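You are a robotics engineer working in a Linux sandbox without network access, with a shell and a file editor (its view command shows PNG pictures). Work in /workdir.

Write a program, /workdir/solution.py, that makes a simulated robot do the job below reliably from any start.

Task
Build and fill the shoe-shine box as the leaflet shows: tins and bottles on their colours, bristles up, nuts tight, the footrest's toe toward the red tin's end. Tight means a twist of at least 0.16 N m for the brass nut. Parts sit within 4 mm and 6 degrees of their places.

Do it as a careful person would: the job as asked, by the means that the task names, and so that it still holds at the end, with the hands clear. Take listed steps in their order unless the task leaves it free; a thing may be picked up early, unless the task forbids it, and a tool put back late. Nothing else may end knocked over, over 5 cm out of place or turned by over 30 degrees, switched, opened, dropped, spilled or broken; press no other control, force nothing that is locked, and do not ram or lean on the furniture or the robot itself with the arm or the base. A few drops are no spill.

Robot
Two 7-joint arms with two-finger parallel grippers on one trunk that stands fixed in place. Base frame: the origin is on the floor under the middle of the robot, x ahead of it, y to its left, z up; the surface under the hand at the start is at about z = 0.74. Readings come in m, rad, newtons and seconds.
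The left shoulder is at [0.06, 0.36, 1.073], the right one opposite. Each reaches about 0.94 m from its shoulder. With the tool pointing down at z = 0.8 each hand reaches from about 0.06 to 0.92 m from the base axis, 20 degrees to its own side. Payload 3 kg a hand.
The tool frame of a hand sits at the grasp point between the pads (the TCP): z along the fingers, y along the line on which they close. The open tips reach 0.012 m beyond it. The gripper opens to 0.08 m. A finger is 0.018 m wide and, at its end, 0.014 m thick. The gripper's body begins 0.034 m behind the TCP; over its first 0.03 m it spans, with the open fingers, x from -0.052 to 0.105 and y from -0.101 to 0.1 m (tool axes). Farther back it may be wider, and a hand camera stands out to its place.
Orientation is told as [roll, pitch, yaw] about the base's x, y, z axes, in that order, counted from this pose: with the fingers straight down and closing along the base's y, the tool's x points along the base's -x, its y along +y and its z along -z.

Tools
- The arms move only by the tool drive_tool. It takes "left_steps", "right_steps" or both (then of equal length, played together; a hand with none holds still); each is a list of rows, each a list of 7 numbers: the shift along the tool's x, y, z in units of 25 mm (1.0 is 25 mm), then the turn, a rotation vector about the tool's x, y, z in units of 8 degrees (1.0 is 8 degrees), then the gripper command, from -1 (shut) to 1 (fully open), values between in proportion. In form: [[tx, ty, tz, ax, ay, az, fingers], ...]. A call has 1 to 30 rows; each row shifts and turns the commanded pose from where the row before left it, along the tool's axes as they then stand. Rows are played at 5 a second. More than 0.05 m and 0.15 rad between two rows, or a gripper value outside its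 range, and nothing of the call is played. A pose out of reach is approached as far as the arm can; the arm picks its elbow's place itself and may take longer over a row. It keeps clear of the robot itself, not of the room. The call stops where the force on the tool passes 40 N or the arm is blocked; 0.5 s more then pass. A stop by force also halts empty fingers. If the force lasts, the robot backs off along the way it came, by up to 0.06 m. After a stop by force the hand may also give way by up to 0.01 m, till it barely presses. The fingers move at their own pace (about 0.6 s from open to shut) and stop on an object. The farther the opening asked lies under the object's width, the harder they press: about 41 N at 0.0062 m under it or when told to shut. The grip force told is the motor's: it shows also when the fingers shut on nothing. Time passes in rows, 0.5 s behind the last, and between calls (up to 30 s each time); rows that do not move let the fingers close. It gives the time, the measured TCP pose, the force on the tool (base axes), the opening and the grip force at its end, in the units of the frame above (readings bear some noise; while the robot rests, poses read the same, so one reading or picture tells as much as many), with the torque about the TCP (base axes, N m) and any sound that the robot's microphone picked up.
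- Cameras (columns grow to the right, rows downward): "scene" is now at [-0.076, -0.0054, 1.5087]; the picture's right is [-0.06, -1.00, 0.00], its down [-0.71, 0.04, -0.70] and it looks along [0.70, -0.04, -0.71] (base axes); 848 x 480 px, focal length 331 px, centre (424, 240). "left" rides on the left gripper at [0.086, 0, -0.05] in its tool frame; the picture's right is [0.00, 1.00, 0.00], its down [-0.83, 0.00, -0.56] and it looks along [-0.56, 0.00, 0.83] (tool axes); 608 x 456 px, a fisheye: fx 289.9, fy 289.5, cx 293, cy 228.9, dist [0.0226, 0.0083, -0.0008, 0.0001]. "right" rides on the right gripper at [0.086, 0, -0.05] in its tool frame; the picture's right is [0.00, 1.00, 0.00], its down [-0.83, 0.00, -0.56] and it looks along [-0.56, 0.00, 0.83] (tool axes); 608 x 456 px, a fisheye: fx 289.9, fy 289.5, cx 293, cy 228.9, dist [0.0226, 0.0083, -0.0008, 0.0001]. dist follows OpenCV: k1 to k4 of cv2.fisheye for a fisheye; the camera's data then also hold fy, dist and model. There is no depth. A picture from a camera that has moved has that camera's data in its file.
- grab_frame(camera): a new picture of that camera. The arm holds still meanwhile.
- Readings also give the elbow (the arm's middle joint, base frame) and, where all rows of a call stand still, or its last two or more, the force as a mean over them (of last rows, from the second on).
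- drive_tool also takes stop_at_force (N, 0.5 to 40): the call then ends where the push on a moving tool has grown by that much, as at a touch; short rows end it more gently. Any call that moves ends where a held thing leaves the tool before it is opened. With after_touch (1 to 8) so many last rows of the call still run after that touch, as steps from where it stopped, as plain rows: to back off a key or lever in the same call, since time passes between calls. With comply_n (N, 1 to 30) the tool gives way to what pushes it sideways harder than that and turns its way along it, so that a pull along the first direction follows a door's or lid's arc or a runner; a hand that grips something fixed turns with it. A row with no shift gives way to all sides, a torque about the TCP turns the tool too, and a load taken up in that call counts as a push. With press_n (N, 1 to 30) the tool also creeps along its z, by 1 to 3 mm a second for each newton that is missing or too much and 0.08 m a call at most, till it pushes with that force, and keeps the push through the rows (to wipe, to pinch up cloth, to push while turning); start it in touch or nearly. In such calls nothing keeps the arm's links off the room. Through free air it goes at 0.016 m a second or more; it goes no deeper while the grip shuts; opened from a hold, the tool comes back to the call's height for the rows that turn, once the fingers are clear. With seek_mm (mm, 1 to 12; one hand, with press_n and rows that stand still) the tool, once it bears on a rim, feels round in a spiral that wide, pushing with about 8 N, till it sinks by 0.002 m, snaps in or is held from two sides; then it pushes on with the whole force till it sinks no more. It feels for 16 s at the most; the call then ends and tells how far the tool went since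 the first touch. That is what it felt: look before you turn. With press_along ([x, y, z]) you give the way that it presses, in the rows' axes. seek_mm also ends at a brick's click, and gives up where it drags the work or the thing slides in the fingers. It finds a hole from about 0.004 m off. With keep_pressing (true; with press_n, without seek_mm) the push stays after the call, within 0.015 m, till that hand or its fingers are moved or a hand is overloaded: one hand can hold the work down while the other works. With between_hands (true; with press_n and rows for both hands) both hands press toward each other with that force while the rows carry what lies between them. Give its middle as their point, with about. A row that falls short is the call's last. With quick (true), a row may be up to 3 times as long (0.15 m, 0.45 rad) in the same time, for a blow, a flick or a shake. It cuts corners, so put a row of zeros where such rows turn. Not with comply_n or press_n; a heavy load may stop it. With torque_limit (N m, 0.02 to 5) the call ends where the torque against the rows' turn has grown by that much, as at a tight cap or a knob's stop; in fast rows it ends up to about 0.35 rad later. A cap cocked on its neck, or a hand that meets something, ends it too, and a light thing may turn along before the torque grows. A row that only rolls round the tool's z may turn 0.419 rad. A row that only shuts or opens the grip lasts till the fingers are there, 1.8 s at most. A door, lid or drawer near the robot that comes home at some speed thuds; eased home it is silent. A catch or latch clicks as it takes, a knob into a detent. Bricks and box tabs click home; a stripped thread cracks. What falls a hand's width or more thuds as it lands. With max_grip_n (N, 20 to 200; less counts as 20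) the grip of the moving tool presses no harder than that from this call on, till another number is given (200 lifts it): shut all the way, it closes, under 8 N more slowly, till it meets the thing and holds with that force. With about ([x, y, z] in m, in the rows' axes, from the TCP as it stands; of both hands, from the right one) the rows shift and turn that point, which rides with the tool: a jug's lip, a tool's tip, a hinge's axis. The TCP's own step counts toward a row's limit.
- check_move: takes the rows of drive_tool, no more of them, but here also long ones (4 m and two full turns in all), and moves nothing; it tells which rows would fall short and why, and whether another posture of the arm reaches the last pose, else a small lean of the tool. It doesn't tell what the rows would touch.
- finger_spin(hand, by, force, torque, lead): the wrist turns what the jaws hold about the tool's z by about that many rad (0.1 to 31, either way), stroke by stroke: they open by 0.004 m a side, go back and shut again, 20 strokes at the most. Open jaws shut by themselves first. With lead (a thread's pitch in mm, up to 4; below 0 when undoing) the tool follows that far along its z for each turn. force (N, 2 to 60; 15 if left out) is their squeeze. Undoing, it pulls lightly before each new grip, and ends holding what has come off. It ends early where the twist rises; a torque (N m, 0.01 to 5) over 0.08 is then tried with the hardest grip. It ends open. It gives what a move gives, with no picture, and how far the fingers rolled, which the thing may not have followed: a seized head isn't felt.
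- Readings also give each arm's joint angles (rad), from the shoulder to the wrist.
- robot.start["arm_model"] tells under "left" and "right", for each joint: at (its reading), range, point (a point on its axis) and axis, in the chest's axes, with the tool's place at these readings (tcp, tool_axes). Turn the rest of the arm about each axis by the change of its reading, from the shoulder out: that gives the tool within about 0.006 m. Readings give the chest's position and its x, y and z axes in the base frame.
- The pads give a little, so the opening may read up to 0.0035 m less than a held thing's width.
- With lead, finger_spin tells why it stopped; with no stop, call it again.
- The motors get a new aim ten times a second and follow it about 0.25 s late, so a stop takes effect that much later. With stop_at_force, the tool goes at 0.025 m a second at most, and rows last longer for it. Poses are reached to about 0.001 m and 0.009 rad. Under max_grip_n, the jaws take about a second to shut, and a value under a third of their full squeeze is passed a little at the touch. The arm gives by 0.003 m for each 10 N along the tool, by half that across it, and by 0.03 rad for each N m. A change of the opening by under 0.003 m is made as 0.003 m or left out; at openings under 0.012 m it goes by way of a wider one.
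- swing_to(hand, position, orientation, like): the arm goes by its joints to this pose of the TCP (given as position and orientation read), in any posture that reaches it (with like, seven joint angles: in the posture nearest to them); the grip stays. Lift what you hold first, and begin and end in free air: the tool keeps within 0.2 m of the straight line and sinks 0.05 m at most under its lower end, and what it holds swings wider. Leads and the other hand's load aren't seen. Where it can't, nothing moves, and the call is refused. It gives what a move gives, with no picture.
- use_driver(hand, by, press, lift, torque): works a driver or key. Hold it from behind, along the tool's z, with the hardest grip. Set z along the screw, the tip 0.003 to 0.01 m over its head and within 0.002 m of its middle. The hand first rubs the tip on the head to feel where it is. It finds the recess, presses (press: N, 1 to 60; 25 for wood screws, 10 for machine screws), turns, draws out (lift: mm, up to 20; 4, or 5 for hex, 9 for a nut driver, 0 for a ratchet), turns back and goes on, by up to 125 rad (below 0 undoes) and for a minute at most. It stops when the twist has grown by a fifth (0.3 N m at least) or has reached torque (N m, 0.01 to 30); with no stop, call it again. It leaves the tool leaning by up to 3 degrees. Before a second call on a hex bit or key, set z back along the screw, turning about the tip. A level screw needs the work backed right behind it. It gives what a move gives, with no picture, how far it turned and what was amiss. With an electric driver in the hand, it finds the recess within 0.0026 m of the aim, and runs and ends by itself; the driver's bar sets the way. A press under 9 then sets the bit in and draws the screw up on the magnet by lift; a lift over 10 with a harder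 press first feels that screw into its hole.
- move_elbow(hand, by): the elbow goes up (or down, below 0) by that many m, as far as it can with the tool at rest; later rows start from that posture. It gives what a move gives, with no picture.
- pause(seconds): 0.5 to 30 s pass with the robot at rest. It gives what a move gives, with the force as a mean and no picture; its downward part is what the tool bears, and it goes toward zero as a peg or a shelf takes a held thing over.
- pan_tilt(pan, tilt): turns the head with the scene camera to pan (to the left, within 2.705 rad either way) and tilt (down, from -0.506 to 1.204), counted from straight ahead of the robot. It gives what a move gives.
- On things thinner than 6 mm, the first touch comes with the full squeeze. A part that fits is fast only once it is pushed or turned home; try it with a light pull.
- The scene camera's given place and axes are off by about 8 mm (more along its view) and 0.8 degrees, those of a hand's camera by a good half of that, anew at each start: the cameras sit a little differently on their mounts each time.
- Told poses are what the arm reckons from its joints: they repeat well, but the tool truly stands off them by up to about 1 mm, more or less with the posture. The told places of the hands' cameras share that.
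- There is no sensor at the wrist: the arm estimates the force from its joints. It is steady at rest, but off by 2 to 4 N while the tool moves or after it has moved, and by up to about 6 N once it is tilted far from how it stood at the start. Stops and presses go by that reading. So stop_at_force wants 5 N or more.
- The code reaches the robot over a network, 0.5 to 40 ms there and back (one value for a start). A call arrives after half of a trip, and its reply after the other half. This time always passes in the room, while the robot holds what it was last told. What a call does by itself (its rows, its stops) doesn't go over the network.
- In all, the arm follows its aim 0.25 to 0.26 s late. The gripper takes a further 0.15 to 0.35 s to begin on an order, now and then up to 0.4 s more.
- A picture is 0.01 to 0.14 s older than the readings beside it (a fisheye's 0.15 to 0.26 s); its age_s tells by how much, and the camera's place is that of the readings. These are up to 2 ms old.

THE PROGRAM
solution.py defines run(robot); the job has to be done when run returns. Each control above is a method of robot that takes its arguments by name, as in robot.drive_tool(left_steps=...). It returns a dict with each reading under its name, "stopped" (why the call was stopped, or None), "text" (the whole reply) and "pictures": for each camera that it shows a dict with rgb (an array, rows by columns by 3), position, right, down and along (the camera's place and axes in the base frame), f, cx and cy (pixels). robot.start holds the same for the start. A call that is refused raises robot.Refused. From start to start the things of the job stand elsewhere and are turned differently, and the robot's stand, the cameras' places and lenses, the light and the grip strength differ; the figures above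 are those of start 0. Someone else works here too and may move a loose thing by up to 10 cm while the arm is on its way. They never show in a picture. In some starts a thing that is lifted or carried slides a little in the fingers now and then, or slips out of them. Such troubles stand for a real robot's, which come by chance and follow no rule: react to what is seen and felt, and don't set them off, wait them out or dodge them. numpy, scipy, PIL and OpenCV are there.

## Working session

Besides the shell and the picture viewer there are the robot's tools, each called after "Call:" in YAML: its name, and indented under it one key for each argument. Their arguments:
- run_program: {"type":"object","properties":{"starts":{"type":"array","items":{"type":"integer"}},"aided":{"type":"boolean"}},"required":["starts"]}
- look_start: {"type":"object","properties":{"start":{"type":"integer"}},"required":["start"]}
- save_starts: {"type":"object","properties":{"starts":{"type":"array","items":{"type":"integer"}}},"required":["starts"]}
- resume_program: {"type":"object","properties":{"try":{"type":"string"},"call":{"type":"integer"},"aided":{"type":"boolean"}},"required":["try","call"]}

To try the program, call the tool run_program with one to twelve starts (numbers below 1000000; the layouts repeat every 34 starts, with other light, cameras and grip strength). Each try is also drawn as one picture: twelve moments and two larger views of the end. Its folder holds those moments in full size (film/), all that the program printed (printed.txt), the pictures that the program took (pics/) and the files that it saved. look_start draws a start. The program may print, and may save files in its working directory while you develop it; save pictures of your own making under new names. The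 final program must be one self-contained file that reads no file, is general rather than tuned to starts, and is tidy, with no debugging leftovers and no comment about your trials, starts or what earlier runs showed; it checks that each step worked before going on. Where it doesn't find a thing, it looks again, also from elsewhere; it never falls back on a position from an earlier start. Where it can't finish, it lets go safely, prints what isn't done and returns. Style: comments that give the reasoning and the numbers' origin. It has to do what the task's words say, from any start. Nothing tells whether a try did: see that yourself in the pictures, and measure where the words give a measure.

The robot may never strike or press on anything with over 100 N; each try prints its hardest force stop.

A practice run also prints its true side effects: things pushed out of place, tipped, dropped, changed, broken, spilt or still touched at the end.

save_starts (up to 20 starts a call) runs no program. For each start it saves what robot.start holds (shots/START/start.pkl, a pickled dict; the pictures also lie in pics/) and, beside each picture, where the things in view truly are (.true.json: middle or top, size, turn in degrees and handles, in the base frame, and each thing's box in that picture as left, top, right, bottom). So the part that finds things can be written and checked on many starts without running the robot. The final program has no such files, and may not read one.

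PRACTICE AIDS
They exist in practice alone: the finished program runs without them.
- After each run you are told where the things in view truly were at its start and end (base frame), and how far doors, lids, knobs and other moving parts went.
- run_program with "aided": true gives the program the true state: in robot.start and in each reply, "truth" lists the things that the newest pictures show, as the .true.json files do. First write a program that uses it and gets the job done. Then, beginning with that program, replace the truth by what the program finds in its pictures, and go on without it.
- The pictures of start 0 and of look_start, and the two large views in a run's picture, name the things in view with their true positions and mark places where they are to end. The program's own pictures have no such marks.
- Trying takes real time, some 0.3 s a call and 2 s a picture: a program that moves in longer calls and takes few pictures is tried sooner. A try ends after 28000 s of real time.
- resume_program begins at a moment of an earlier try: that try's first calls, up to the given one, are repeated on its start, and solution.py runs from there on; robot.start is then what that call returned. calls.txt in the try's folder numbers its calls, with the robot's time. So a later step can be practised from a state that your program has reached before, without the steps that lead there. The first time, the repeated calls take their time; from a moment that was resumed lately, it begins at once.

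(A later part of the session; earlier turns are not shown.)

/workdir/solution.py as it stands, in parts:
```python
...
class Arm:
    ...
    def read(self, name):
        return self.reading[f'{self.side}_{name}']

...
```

```bash
cd /workdir && python - <<'E'
import ast,re,collections
src=open('solution.py').read()
t=ast.parse(src)
defs=[]
for n in t.body:
    if isinstance(n,(ast.FunctionDef,ast.ClassDef)):
        defs.append(n.name)
        if isinstance(n,ast.ClassDef):
            for m in n.body:
                if isinstance(m,ast.FunctionDef): defs.append(m.name)
    elif isinstance(n,ast.Assign):
        for x in n.targets:
            for y in ast.walk(x):
                if isinstance(y,ast.Name): defs.append(y.id)
    elif isinstance(n,(ast.Import,ast.ImportFrom)):
        for a in n.names: defs.append(a.asname or a.name)
use=collections.Counter()
for n in ast.walk(t):
    if isinstance(n,ast.Name) and isinstance(n.ctx,ast.Load): use[n.id]+=1
    if isinstance(n,ast.Attribute) and isinstance(n.ctx,ast.Load): use[n.attr]+=1
print('unused:',[d for d in defs if not use[d] and not d.startswith('__')])
# attributes stored but never loaded
st=set()
for n in ast.walk(t):
    if isinstance(n,ast.Attribute) and isinstance(n.ctx,ast.Store): st.add(n.attr)
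print('attr unused',[a for a in st if not use[a]])
# unused locals/args
for f in ast.walk(t):
    if isinstance(f,ast.FunctionDef):
        s={n.id for n in ast.walk(f) if isinstance(n,ast.Name) and isinstance(n.ctx,ast.Store)}|{a.arg for a in f.args.args}
        l={n.id for n in ast.walk(f) if isinstance(n,ast.Name) and isinstance(n.ctx,ast.Load)}
        u=[x for x in s-l if x not in('_','self')]
        if u: print(f.name,u)
print(max(len(l) for l in src.splitlines()))
E
cat dev/src/70_job.py | head -300
```

```text
unused: ['run']
attr unused []
143
# ---------------------------------------------------------------------------
# The job
# ---------------------------------------------------------------------------

TRIES = 30           # carries and looks spent on one place before the job is given up
# N m, call by call; the third as a rule seats the nut. All are over the 0.16 that counts as tight. A weak grip slides at about 0.23.
TWISTS = (0.25, 0.25, 0.25, 0.22, 0.22, 0.2, 0.2, 0.19, 0.19)
TOUCH, PUSH = 7, 15  # N; the force reading is off by up to 4 N while the arm moves
SEATED = 3 * MM      # half the lowest rim's height: a part that stays higher than this has caught on something
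THREAD = 6 * MM      # a nut that is set on its stud rests this far above the bridge
PITCH = 1 * MM
# Offsets along and across a part (mm) for its attempts at a holder; the boards' play is 0.5 to 1 mm each way.
ATTEMPTS = ((0, 0), (0, 0), (0, 0.6), (0, -0.6), (1, 0), (-1, 0))
LOOSE_PARTS = (TABLE[0], 0.21, TABLE[2], -0.1)   # the work board's right end and the table round it


def downward(x, y, z, yaw=0.0, pitch=0.0):
    return shift(x, y, z) @ turn(z=yaw) @ turn(y=pitch) @ DOWN


def with_room(seen, planned, room):
    """The tool's pose for a grasp as last seen or, failing room there, a little nearer to the planned one. None if neither has room.

    The pads take up 2.5 mm and 4 degrees, which is also how well one picture shows a part that lies askew.
    """
    move, spin = planned[:3, 3] - seen[:3, 3], rotation_vector(planned @ inverse(seen))
    eased = nudged(seen, *(unit(change) * min(np.linalg.norm(change), most) for change, most in ((move, 2.5 * MM), (spin, 4 * DEG))))
    return next((tool for tool in (seen, eased) if room(tool) > -1 * MM), None)


class Job:
    def __init__(self, robot):
        self.robot = robot
        self.arms = [Arm(robot, side) for side in ('right', 'left')]
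        self.arms[0].other, self.arms[1].other = self.arms[::-1]
        self.scene = Scene()

    # -- Looking ------------------------------------------------------------

    def spot_base(self):
        """The base's pose in the robot's axes, to about 3 cm, from the head camera."""
        best = (-1.0, None)
        for head in (None, (0.0, 0.85), (0.3, 0.8), (-0.3, 0.8)):
            if head:
                self.robot.pan_tilt(pan=head[0], tilt=head[1])
            self.robot.pause(seconds=0.5)
            view = View(self.robot.grab_frame(camera='scene')['pictures']['scene'], np.eye(4))
            # The table is at 0.74 m, and the hands reach it from about 0.45 to 0.95 m ahead.
            found = match_base(view, shift(0.7, 0, 0.74 - TABLE_Z), 0.25, np.arange(-20, 21, 5) * DEG, 4 * MM)
            best = max(best, found, key=lambda found: found[0])
            if best[0] > 0.4:
                break
        return best[1]

    def calibrate_arm(self, arm, guess):
        """Looks at the base from four sides, which fixes the arm's pose of the box and its camera's errors."""
        for turned in (0, 20 * DEG, -20 * DEG):
            arm.box, arm.mount = guess, np.eye(4)
            reach, outward = np.linalg.norm(arm.shoulder[:2]), heading(-arm.shoulder)
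            views = []
            for yaw, pitch, back, height in ((0, -10, 0.14, 0.17), (75, 10, 0.09, 0.2), (0, 22, 0.1, 0.2), (-75, 10, 0.09, 0.2)):
                # A hand that leans toward the robot reaches less far.
                back = max(back, reach - (0.66 if pitch > 15 else 0.74))
                pose = turn(z=outward + turned) @ downward(-back, 0, height, yaw * DEG - turned, pitch * DEG)
                arm.move([shift(z=60 * MM) @ pose, pose] if not views else [pose])
                views.append(arm.look())
            base, support = calibrate(views, np.eye(4))
            if support > 0.33:
                break
        else:
            raise Trouble('the base was not found')
        arm.box = guess @ base
        for view in views:
            view.rebase(base)
        # Most of the work board's two ends is bare, so their median colour is the board's.
        board = np.vstack([level_grid(shift(z=BOARD_Z), (-0.195, 0.125), ends, 8 * MM).reshape(-1, 3)
                           for ends in ((-0.43, -0.16), (0.16, 0.43))])
        colours = [sample(view.smooth, view.project(board)[None])[0][view.clear(board, self.scene.others())] for view in views]
        arm.gain = BOARD_COLOUR / np.median(np.vstack(colours), 0)
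        return views

    def survey(self):
        """Finds the base, the leaflet and the loose parts."""
        for arm in self.arms:
            arm.move([arm.park])
        guess, views = self.spot_base(), []
        for arm in self.arms[::-1]:
            views += self.calibrate_arm(arm, guess)
            if arm.side == 'left':
                arm.move([arm.park])
        self.scene.base.sure = True
        if not self.scene.find_leaflet(views):
            # Unseen, it is taken to stand as near as it can, right behind the work board.
            self.scene.leaflet.pose = shift(WORK_BOARD.high[0], 0, TABLE_Z)
        arm, views = self.arms[0], []
        for x, y, pitch in ((-0.13, -0.25, 15), (-0.13, -0.41, 15), (0, -0.41, 0), (0, -0.25, 0)):
            self.go(arm, arm.within_reach(downward(x, y, 0.2, 0, pitch * DEG)))
            views.append(arm.look())
        self.scene.search(self.scene.lost, views, LOOSE_PARTS)

    def review(self, point, reach, distance):
        """Looks at a spot from three sides and brings the scene up to date there."""
        views = []
        for _ in range(3):
            arm, pose = viewpoint(sorted(self.arms, key=lambda arm: arm.is_parked), self.scene, point, distance, views)
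            if arm:
                arm.opening = FULL_OPENING
                self.go(arm, pose)
                views.append(arm.look())
        if views:
            self.scene.update(views, around(point, reach))
        for thing in self.scene.things:
            if thing.pose is not None and np.linalg.norm(thing.centre - point) < 60 * MM and distance < 0.22:
                thing.sure = True

    def look_over(self):
        """Looks at the whole box."""
        self.review(carry(self.scene.base.pose, UP * 60 * MM), 0.16, 0.3)

    def hunt(self, thing, distance):
        """Looks for a lost part where it was seen last, and then all over the table."""
        spots = [np.array([x, y, BOARD_Z]) for x in (-0.13, 0.13) for y in np.arange(-0.48, 0.5, 0.24)]
        if thing.last_seen is not None:
            last = thing.last_seen * (1, 1, 0)
            spots = [last] + sorted(spots, key=lambda spot: np.linalg.norm(spot - last))
        dim = []
        for spot in spots:
            if thing.pose is None:
                self.review(spot, 0.145, distance)
            # What looks only dimly like the part, and has been missed twice, may be something else.
            if thing.misses == 2 and thing.pose is not None and not (thing.clear or thing.place):
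                dim.append(thing.pose)
                thing.pose = None
        if thing.pose is None and dim:
            thing.pose = dim[0]
        if thing.pose is None and thing.last_place and not thing.last_place.filler(self.scene):
            # It was felt to sit and lies nowhere else, so it is only hard to see where it is.
            thing.place, thing.pose = thing.last_place, thing.last_place.goal(self.scene)
            thing.sure = thing.trusted = True

    def looks(self, arm):
        """The hand's own view and, if the other hand is watching, that one's too."""
        scene, helper, views = self.scene, arm.other, [arm.look()]
        base_seen = scene.track_base(views)
        if not helper.is_parked:
            view = helper.look(arm)
            if not base_seen:
                scene.track_base([view])
            elif (base := scene.base_in([view])) is not None:
                # The two arms disagree by about a millimetre. The base, which both see, takes that out.
                view.rebase(base @ inverse(scene.base.pose))
            views.append(view)
        return views

    # -- Carrying -----------------------------------------------------------

    def travel(self, arm, goal):
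        """Takes a hand to a pose through free air. Returns False if its joints or the other arm do not let it."""
        arm.raise_elbow()
        way = route(arm, self.scene.obstacles(arm.load), goal)
        # The balls round the two arms are some 2 cm too large on either side.
        if arm.room(way, arm.other.pose[None]).min() < -40 * MM:
            return False
        # A load is carried more gently, and one that hangs by a stud most gently.
        step, swing = (35, 7.5) if not arm.load else (10, 3.5) if hangs_by_stud(arm.load, arm.gap) else (25, 7.5)
        stopped = arm.drive(way, step * MM, swing * DEG)
        if stopped not in (None, SHORT):
            raise Trouble(f'the {arm.side} arm was stopped: {stopped}')
        return not stopped

    def park(self, arm):
        if not (arm.is_parked or self.travel(arm, arm.park)):
            arm.unwind()

    def go(self, arm, goal):
        """Like travel, after the other hand has made room, and with a second try from a fresh posture."""
        self.park(arm.other)
        if self.travel(arm, goal):
            return True
        arm.unwind()
        return self.travel(arm, goal)

    def skirt(self, arm, goal):
        """Takes a nut round the box's front corners toward its stud. One that fell in under the bridge could not be got out."""
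        side = np.sign(goal[1, 3])
        for y in (-0.16, 0.16):
            corner = shift(-0.13, side * y - goal[1, 3]) @ goal
            if side * arm.load.centre[1] < y and np.isfinite(arm.effort(corner[None])[0]):
                self.go(arm, corner)

    def watch(self, arm):
        """Has the other hand look on, since a hand's own camera cannot tell how far along its line of sight a thing has slid."""
        helper = arm.other
        helper.opening = FULL_OPENING
        for margin in (5 * MM, 60 * MM):
            pose = side_view(arm, self.scene, margin)
            # Where the robot itself finds the arms too near, the working one would be blocked.
            if pose is not None and self.travel(helper, pose) and 'other arm' not in helper.reading['text']:
                return
        self.park(helper)

    def approach(self, thing, leg):
        """Brings the open hand before a thing and looks. Returns the tool's pose for the grasp, or None if the plan no longer fits."""
        arm, scene = leg.arm, self.scene
        grasp = inverse(thing.pose) @ leg.start @ leg.grasp.pose
        planned = thing.pose @ grasp
        arm.opening = min(leg.grasp.width + 2 * SPARE, FULL_OPENING)
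        if not self.go(arm, arm.within_reach(planned @ shift(z=-STAND_OFF))):
            scene.failures.append(planned)
            return None
        view = arm.look()
        neighbours = [t for t in scene.things if t is not thing and t.pose is not None and not t.place and not t.sure
                      and np.linalg.norm(t.centre - planned[:3, 3]) < 0.13]
        for other, least in [(thing, DOUBTFUL if thing.sure else CLEAR)] + [(t, GONE) for t in neighbours]:
            score = scene.refit(other, [view], wide=other is thing)
            if score is not None and score < least:
                other.sure = False
                self.review(other.centre, 0.125, 0.21)
                return None
        if apart(thing.pose @ grasp, planned)[0] > 6 * MM:
            return None
        return with_room(thing.pose @ grasp, planned, lambda tool: scene.obstacles(thing).clearance(tool, padded_hand(arm.opening)))

    def take(self, thing, leg, tool):
        """Shuts the fingers on a thing."""
        arm, grasp = leg.arm, leg.grasp
        arm.settle(tool @ shift(z=-35 * MM), 0.8 * MM)
        arm.drive([tool], step=4 * MM, stop_at_force=TOUCH + 1)
        if apart(arm.pose, tool)[0] > 3.5 * MM:
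            raise Trouble(f'the fingers met something on their way to the {thing.kind}')
        arm.grip(0)
        # The pads give by up to 3.5 mm.
        if not (arm.gap > 2 * MM if grasp.rough else -4 * MM < arm.gap - grasp.width < 2.5 * MM):
            raise Trouble(f'the fingers shut to {arm.gap / MM:.1f} mm on the {thing.kind}')
        # The pads centre and square the thing; only what lies along them stays as the hand found it.
        off = inverse(arm.pose) @ tool
        arm.load, arm.hold = thing, frame(off[:3, 3] * (1, 0, 1), rotation_vector(off) * (0, 1, 0)) @ inverse(grasp.pose)
        thing.place, thing.sure = None, False

    def pick_up(self, thing, leg, tool):
        arm = leg.arm
        try:
            self.take(thing, leg, tool)
            # No part weighs as much as PUSH, so one that pulls harder is caught on something.
            if arm.drive([shift(z=(150 if leg.grasp.pivots else 30) * MM) @ arm.aim], step=5 * MM, stop_at_force=PUSH):
                raise Trouble(f'the {thing.kind} did not come up with the hand')
        except Trouble:
            self.scene.failures.append(tool)
            thing.misses += not thing.clear
            thing.lose(dropped=arm.load is not None)
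            arm.load = None
            raise

    def drag(self, thing, leg, tool):
        """Pulls a board along under the fingertips. Where it ends up is left to the cameras."""
        arm = leg.arm
        self.scene.failures.append(tool)
        arm.grip(0)
        arm.settle(tool @ shift(z=-35 * MM), 0.8 * MM)
        if arm.drive([tool @ shift(z=10 * MM)], step=3 * MM, stop_at_force=TOUCH):
            arm.drive([leg.goal @ inverse(leg.start) @ arm.aim], step=5 * MM, press_n=10, press_along=arm.downward)
            arm.told_aim, thing.pose = arm.told, leg.goal
        thing.lose(dropped=True)
        arm.back_off()

    def hand_over(self, thing, leg):
        """Passes a thing in the air to the other hand, which gets the side that the first one could not reach."""
        giver, taker, scene = leg.arm, leg.then.arm, self.scene
        grasp = inverse(leg.goal) @ leg.then.start @ leg.then.grasp.pose
        taker.opening = min(leg.then.grasp.width + 2 * SPARE, FULL_OPENING)
        if not (self.go(giver, leg.goal @ leg.grasp.pose) and self.travel(taker, thing.pose @ grasp @ shift(z=-CLEAR_OFF))):
            scene.failures.append(leg.start @ leg.grasp.pose)
            raise Trouble('the hands do not meet')
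        try:
            for back in (CLEAR_OFF, STAND_OFF):
                taker.move([thing.pose @ grasp @ shift(z=-back)], step=15 * MM)
                views = [giver.look(taker), taker.look(giver)]
                self.fit_hold(giver, views)
            # The two arms disagree by up to 2 mm, so the last word is with the hand that takes.
            scene.refit(thing, views[1:])
            hands = padded_hand(giver.gap), swept_hand(leg.then.grasp.width)
            tool = with_room(thing.pose @ grasp, giver.pose @ inverse(leg.grasp.pose) @ grasp,
                             lambda tool: blocks_apart(*hands, inverse(giver.pose) @ tool))
            if tool is None:
                raise Trouble(f'the {thing.kind} has slid so that the other hand has no room')
            self.take(thing, leg.then, tool)
            giver.load = None
        finally:
            empty, width = (taker, leg.then.grasp.width) if giver.load else (giver, leg.grasp.width)
            empty.grip(max(width + 2 * SPARE, empty.opening))
            empty.back_off(CLEAR_OFF)
            self.park(empty)

    def fit_hold(self, arm, views):
        """Notes how the thing lies in the fingers, where it may have slid."""
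        if arm.gap < 2 * MM:
            raise Trouble(f'the {arm.load.kind} has slipped out')
        self.scene.fit_held(arm.load, arm.pose, arm.gap, views)
        arm.hold = inverse(arm.pose) @ arm.load.pose
```

```bash
cd /workdir && sed -n 300,570p dev/src/70_job.py
```

```text
    def check_hold(self, arm):
        """Looks at the thing in the fingers and at what it is to be set on."""
        views = self.looks(arm)
        for other in self.scene.things:
            if other.place and other.kind in ('end board', 'bridge') and arm.load.kind in ('bridge', 'nut', 'footrest'):
                self.scene.refit(other, views)
        self.fit_hold(arm, views)

    def lower(self, arm, goal, mouth, feel):
        """Lowers the held thing from over its holder's mouth. Returns how far above its seat it stays."""
        thing, tool = arm.load, goal @ inverse(arm.hold)

        def height():
            return arm.pose[2, 3] - tool[2, 3]

        if self.scene.obstacles(thing).clearance(tool, padded_hand(arm.gap)) < -3 * MM:
            raise Trouble(f'the {thing.kind} has slid so that the hand has no room')
        if not arm.settle(shift(z=mouth + 5 * MM) @ tool):
            raise Trouble(f'the hand does not get to where the {thing.kind} goes')
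        if is_long(thing.kind):
            # Caught at one end, a long part swings in the fingers before any force shows. The cameras see that.
            arm.drive([shift(z=mouth - 7 * MM) @ tool], step=2 * MM, stop_at_force=TOUCH)
            expected = thing.pose
            self.check_hold(arm)
            if height() > mouth - 3 * MM or carry(thing.pose - expected, thing.shape.corners)[:, 2].max() > 4 * MM:
                return mouth
        arm.drive([shift(z=-3 * MM) @ tool], step=2 * MM, stop_at_force=TOUCH)
        if feel and height() > mouth - 3 * MM:
            arm.drive([arm.aim] * 5, press_n=10, seek_mm=3, press_along=arm.downward)
            arm.told_aim = arm.told
        # A board may rub in its slots. A round part has play, and a push would only tip it on the rim.
        if SEATED < height() < mouth - 2 * MM and not is_round(thing.kind):
            arm.drive([shift(z=-height() - 4 * MM) @ arm.aim], step=2 * MM, stop_at_force=PUSH)
        return height()

    def set_down(self, arm, pose, place=None):
        """Sets the held thing down at a pose, or into the place that this stands for, with a new look each time it catches."""
        scene, thing = self.scene, arm.load
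        mouth = place.mouth if place else RACK_MOUTH
        on_stud = place is not None and thing.kind == 'nut'
        like = inverse(place.goal(scene)) @ pose if place else None

        def goal():
            return place.goal(scene) @ like if place else pose

        def over():
            return shift(z=mouth + HOVER) @ goal() @ inverse(arm.hold)

        if on_stud:
            self.skirt(arm, over())
        if not self.go(arm, over()):
            raise Trouble(f'the hand does not get to where the {thing.kind} goes')
        self.watch(arm)
        for attempt, (along, across) in enumerate(ATTEMPTS if is_long(thing.kind) else ATTEMPTS[:3]):
            if attempt:
                arm.move([shift(z=over()[2, 3] - arm.aim[2, 3]) @ arm.aim, over()], step=8 * MM)
            self.check_hold(arm)
            if place and not scene.base.sure:
                raise Trouble('the box is not where it was')
            # Feeling round for the holder drags the loose base along, so it is not done often.
            feel = on_stud or (place is not None and attempt in (1, 2))
            if self.lower(arm, goal() @ shift(along * MM, across * MM), mouth, feel) < SEATED + THREAD * on_stud:
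                return
        raise Trouble(f'the {thing.kind} does not go down')

    def let_go(self, arm, width):
        thing, arm.load = arm.load, None
        thing.pose = rested(thing.shape, thing.pose)
        # Under 12 mm the fingers would first open wider of their own accord.
        arm.grip(max(width + 2 * RELEASE, 12.5 * MM))
        arm.back_off()

    def carry(self, thing, leg):
        tool = self.approach(thing, leg)
        if tool is None:
            return
        if not leg.grasp.width:
            return self.drag(thing, leg, tool)
        origin = tool @ inverse(leg.grasp.pose)
        self.pick_up(thing, leg, tool)
        if leg.grasp.rough:
            # It is laid on open ground, and looked at anew there.
            self.go(leg.arm, shift(z=HOVER) @ leg.goal @ leg.grasp.pose)
            return self.free(leg.arm)
        try:
            if leg.then:
                self.hand_over(thing, leg)
                leg, origin = leg.then, None
            self.set_down(leg.arm, leg.goal, leg.place)
        except Trouble:
            if self.still_holds(leg.arm):
                self.scene.failures.append(leg.goal @ leg.grasp.pose)
                self.put_back(thing, leg, origin)
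            raise
        thing.place = leg.place
        if thing.kind == 'nut' and leg.place and leg.grasp.is_square:
            leg.arm.load = None
            self.spin(leg.arm, thing, leg.grasp, THREAD)
        else:
            self.let_go(leg.arm, leg.grasp.width)
        self.confirm(leg.arm, thing)

    def put_back(self, thing, leg, origin):
        """Sets a thing down where it came from or, if it has changed hands since, on a free spot."""
        arm = leg.arm
        arm.move([shift(z=15 * MM) @ arm.aim], step=8 * MM)
        if origin is None:
            origin = refuge(self.arms, self.scene.obstacles(thing), thing, leg)
        self.set_down(arm, origin)
        self.let_go(arm, leg.grasp.width)
        self.confirm(arm, thing)

    def still_holds(self, arm):
        arm.call('pause', seconds=1)
        if arm.load and arm.gap < 2 * MM:
            arm.load.lose(dropped=True)
            arm.load = None
        return arm.load is not None

    def confirm(self, arm, thing):
        """Looks at a thing that the hand has just left, and at those that were placed before it."""
        scene, views = self.scene, self.looks(arm)
        score = scene.refit(thing, views)
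        # A placed part was felt to sit, and may show poorly for glare, shade and its neighbours. But a
        # tall one can topple as it is let go, and lying behind its ring it fills half of its own outline.
        least = CLEAR if is_tall(thing.kind) else GONE if thing.place else FOUND
        if (score is not None and score < least) or (thing.place and not thing.place.holds(scene, thing)):
            self.review(thing.centre, 0.1, 0.21)
        elif thing.place:
            thing.sure = True
        for other in scene.things:
            # Bottles and the dauber stand tall in low rings, and a passing part can knock them out.
            if other.place and other is not thing and is_tall(other.kind) and scene.seems_gone(other, views, 0.8):
                return self.review(other.centre, 0.1, 0.21)

    # -- The nuts -----------------------------------------------------------

    def spin(self, arm, nut, grasp, height):
        """Runs a nut down its stud from this height over the bridge, until it bears and stands a tight nut's twist."""
        place, goal = nut.place, nut.place.goal(self.scene)
        # The hand, the nut and the stud were each seen to a millimetre or so; the one in the middle is the best guess.
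        middle = np.median([arm.pose[:2, 3], nut.pose[:2, 3], goal[:2, 3]], 0)
        twist, twists = arm.twist, 0

        def stand_ready():
            # The strokes leave the hand at any twist, a millimetre aside, and lagging behind the nut.
            arm.grip(grasp.width + 3 * SPARE)
            arm.twist_to(twist)
            arm.settle(downward(*middle, goal[2, 3] + grasp.pose[2, 3] + height, heading((arm.pose @ DOWN)[:2, 0])), 0.5 * MM)

        stand_ready()
        for torque in TWISTS:
            reply = arm.call('finger_spin', hand=arm.side, by=min(2 * np.pi * height / PITCH + 4, 31),
                             lead=PITCH / MM, torque=torque, force=20)
            arm.told_aim, rolled = arm.told, abs(reply['fingers rolled'])
            height = max(height - PITCH * rolled / (2 * np.pi), 0)
            twists = twists + 1 if 'torque asked' in (reply['stopped'] or '') else 0
            stand_ready()
            # Fingers that rub may end a call too, so it takes two in a row: the second one
            # at once or, as weak fingers slide round a tight nut, with the whole thread run down.
            stuck = twists > 1 and (rolled < 1 or height == 0)
            if stuck or (reply['stopped'] and not twists):
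                break
        # A nut that jams with half its thread still to go is cocked.
        place.tight = stuck and height < THREAD / 2
        nut.pose = goal if place.tight else shift(z=height) @ goal
        arm.back_off()

    def tighten(self, place):
        """Takes hold of a nut that is on its stud already."""
        nut = place.filler(self.scene)
        station = Station(self.arms, self.scene.obstacles(nut), alike('nut', nut.pose), GRASPS['nut'], square=True)
        leg = plan_leg(station, station)
        if not leg:
            raise Trouble('no hand reaches the nut')
        tool = self.approach(nut, leg)
        if tool is not None:
            leg.arm.settle(tool @ shift(z=-20 * MM))
            leg.arm.move([tool], step=4 * MM, stop_at_force=TOUCH)
            self.spin(leg.arm, nut, leg.grasp, np.clip(nut.pose[2, 3] - place.goal(self.scene)[2, 3], 0, THREAD))
            self.confirm(leg.arm, nut)

    # -- The whole ----------------------------------------------------------

    def advance(self, places):
        """Does the next thing that brings one of these places nearer to being done."""
        scene = self.scene
        if not scene.base.sure:
            places[0].tries += 1
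            return self.look_over()
        if scene.lost:
            thing = scene.lost[0]
            self.hunt(thing, 0.22 if places[0].tries >= TRIES / 2 else 0.27)
            # A search of the whole table is worth making only twice.
            places[0].tries += 1 if thing.pose is not None else TRIES / 2 + 1
            return
        if places[0].filler(scene):
            places[0].tries += 1
            return self.tighten(places[0])
        place, thing, leg = choose_leg(self.arms, scene, places)
        place.tries += 1
        if not leg:
            parts = [t for t in scene.things if t.kind == place.kind and not t.place]
            place.tries += 2
            self.review(parts[int(place.tries) % len(parts)].centre, 0.125, 0.21)
        elif not (thing.sure or (thing.clear and is_level(thing.pose))):
            # One picture does not tell how a thing leans.
            self.review(thing.centre, 0.07, 0.19)
        else:
            self.carry(thing, leg)

    def free(self, arm):
        """Draws a hand back after trouble. What it still holds is lowered onto whatever is under it."""
        if self.still_holds(arm):
            thing = arm.load
            arm.drive([shift(z=-0.3) @ arm.aim], step=5 * MM, stop_at_force=TOUCH)
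            arm.load = None
            thing.lose(dropped=True)
        arm.grip(max(arm.opening, arm.gap + 2 * RELEASE, 12.5 * MM))
        if arm.drive([arm.aim @ shift(z=-60 * MM)], step=8 * MM, stop_at_force=PUSH):
            arm.unwind()

    def undone(self):
        """The places of the first step that is not done."""
        steps = ([place for place in step if not place.is_done(self.scene)] for step in self.scene.steps)
        return next((places for places in steps if places), [])

    def build(self):
        """Works through the leaflet, and looks the box over when all is done."""
        looked_over = False
        while (places := self.undone()) or not looked_over:
            if any(place.tries > TRIES for place in places):
                return
            try:
                looked_over = not places
                if places:
                    self.advance(places)
                else:
                    self.look_over()
            except Trouble as trouble:
                print(f'Trying again: {trouble}.')
                for arm in self.arms:
                    if not arm.is_parked:
                        self.free(arm)

    def withdraw(self):
        """Takes the hands clear of the work, each after it has set down what it may still hold."""
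        for arm in self.arms:
            try:
                if arm.load:
                    self.free(arm)
                self.park(arm)
            except Trouble as trouble:
                print(f'The {arm.side} hand is not back at its side: {trouble}.')


def run(robot):
    job = Job(robot)
    try:
        job.survey()
        job.build()
    except Exception as error:
        # Whatever has ended the job, the hands must not be left in the work.
        print(f'Stopped: {error!r}.')
    job.withdraw()
    left = [place.kind for place in job.scene.places if not place.is_done(job.scene)]
    print('Not done: ' + ', '.join(left) + '.' if left else 'The box is built and filled.')
```

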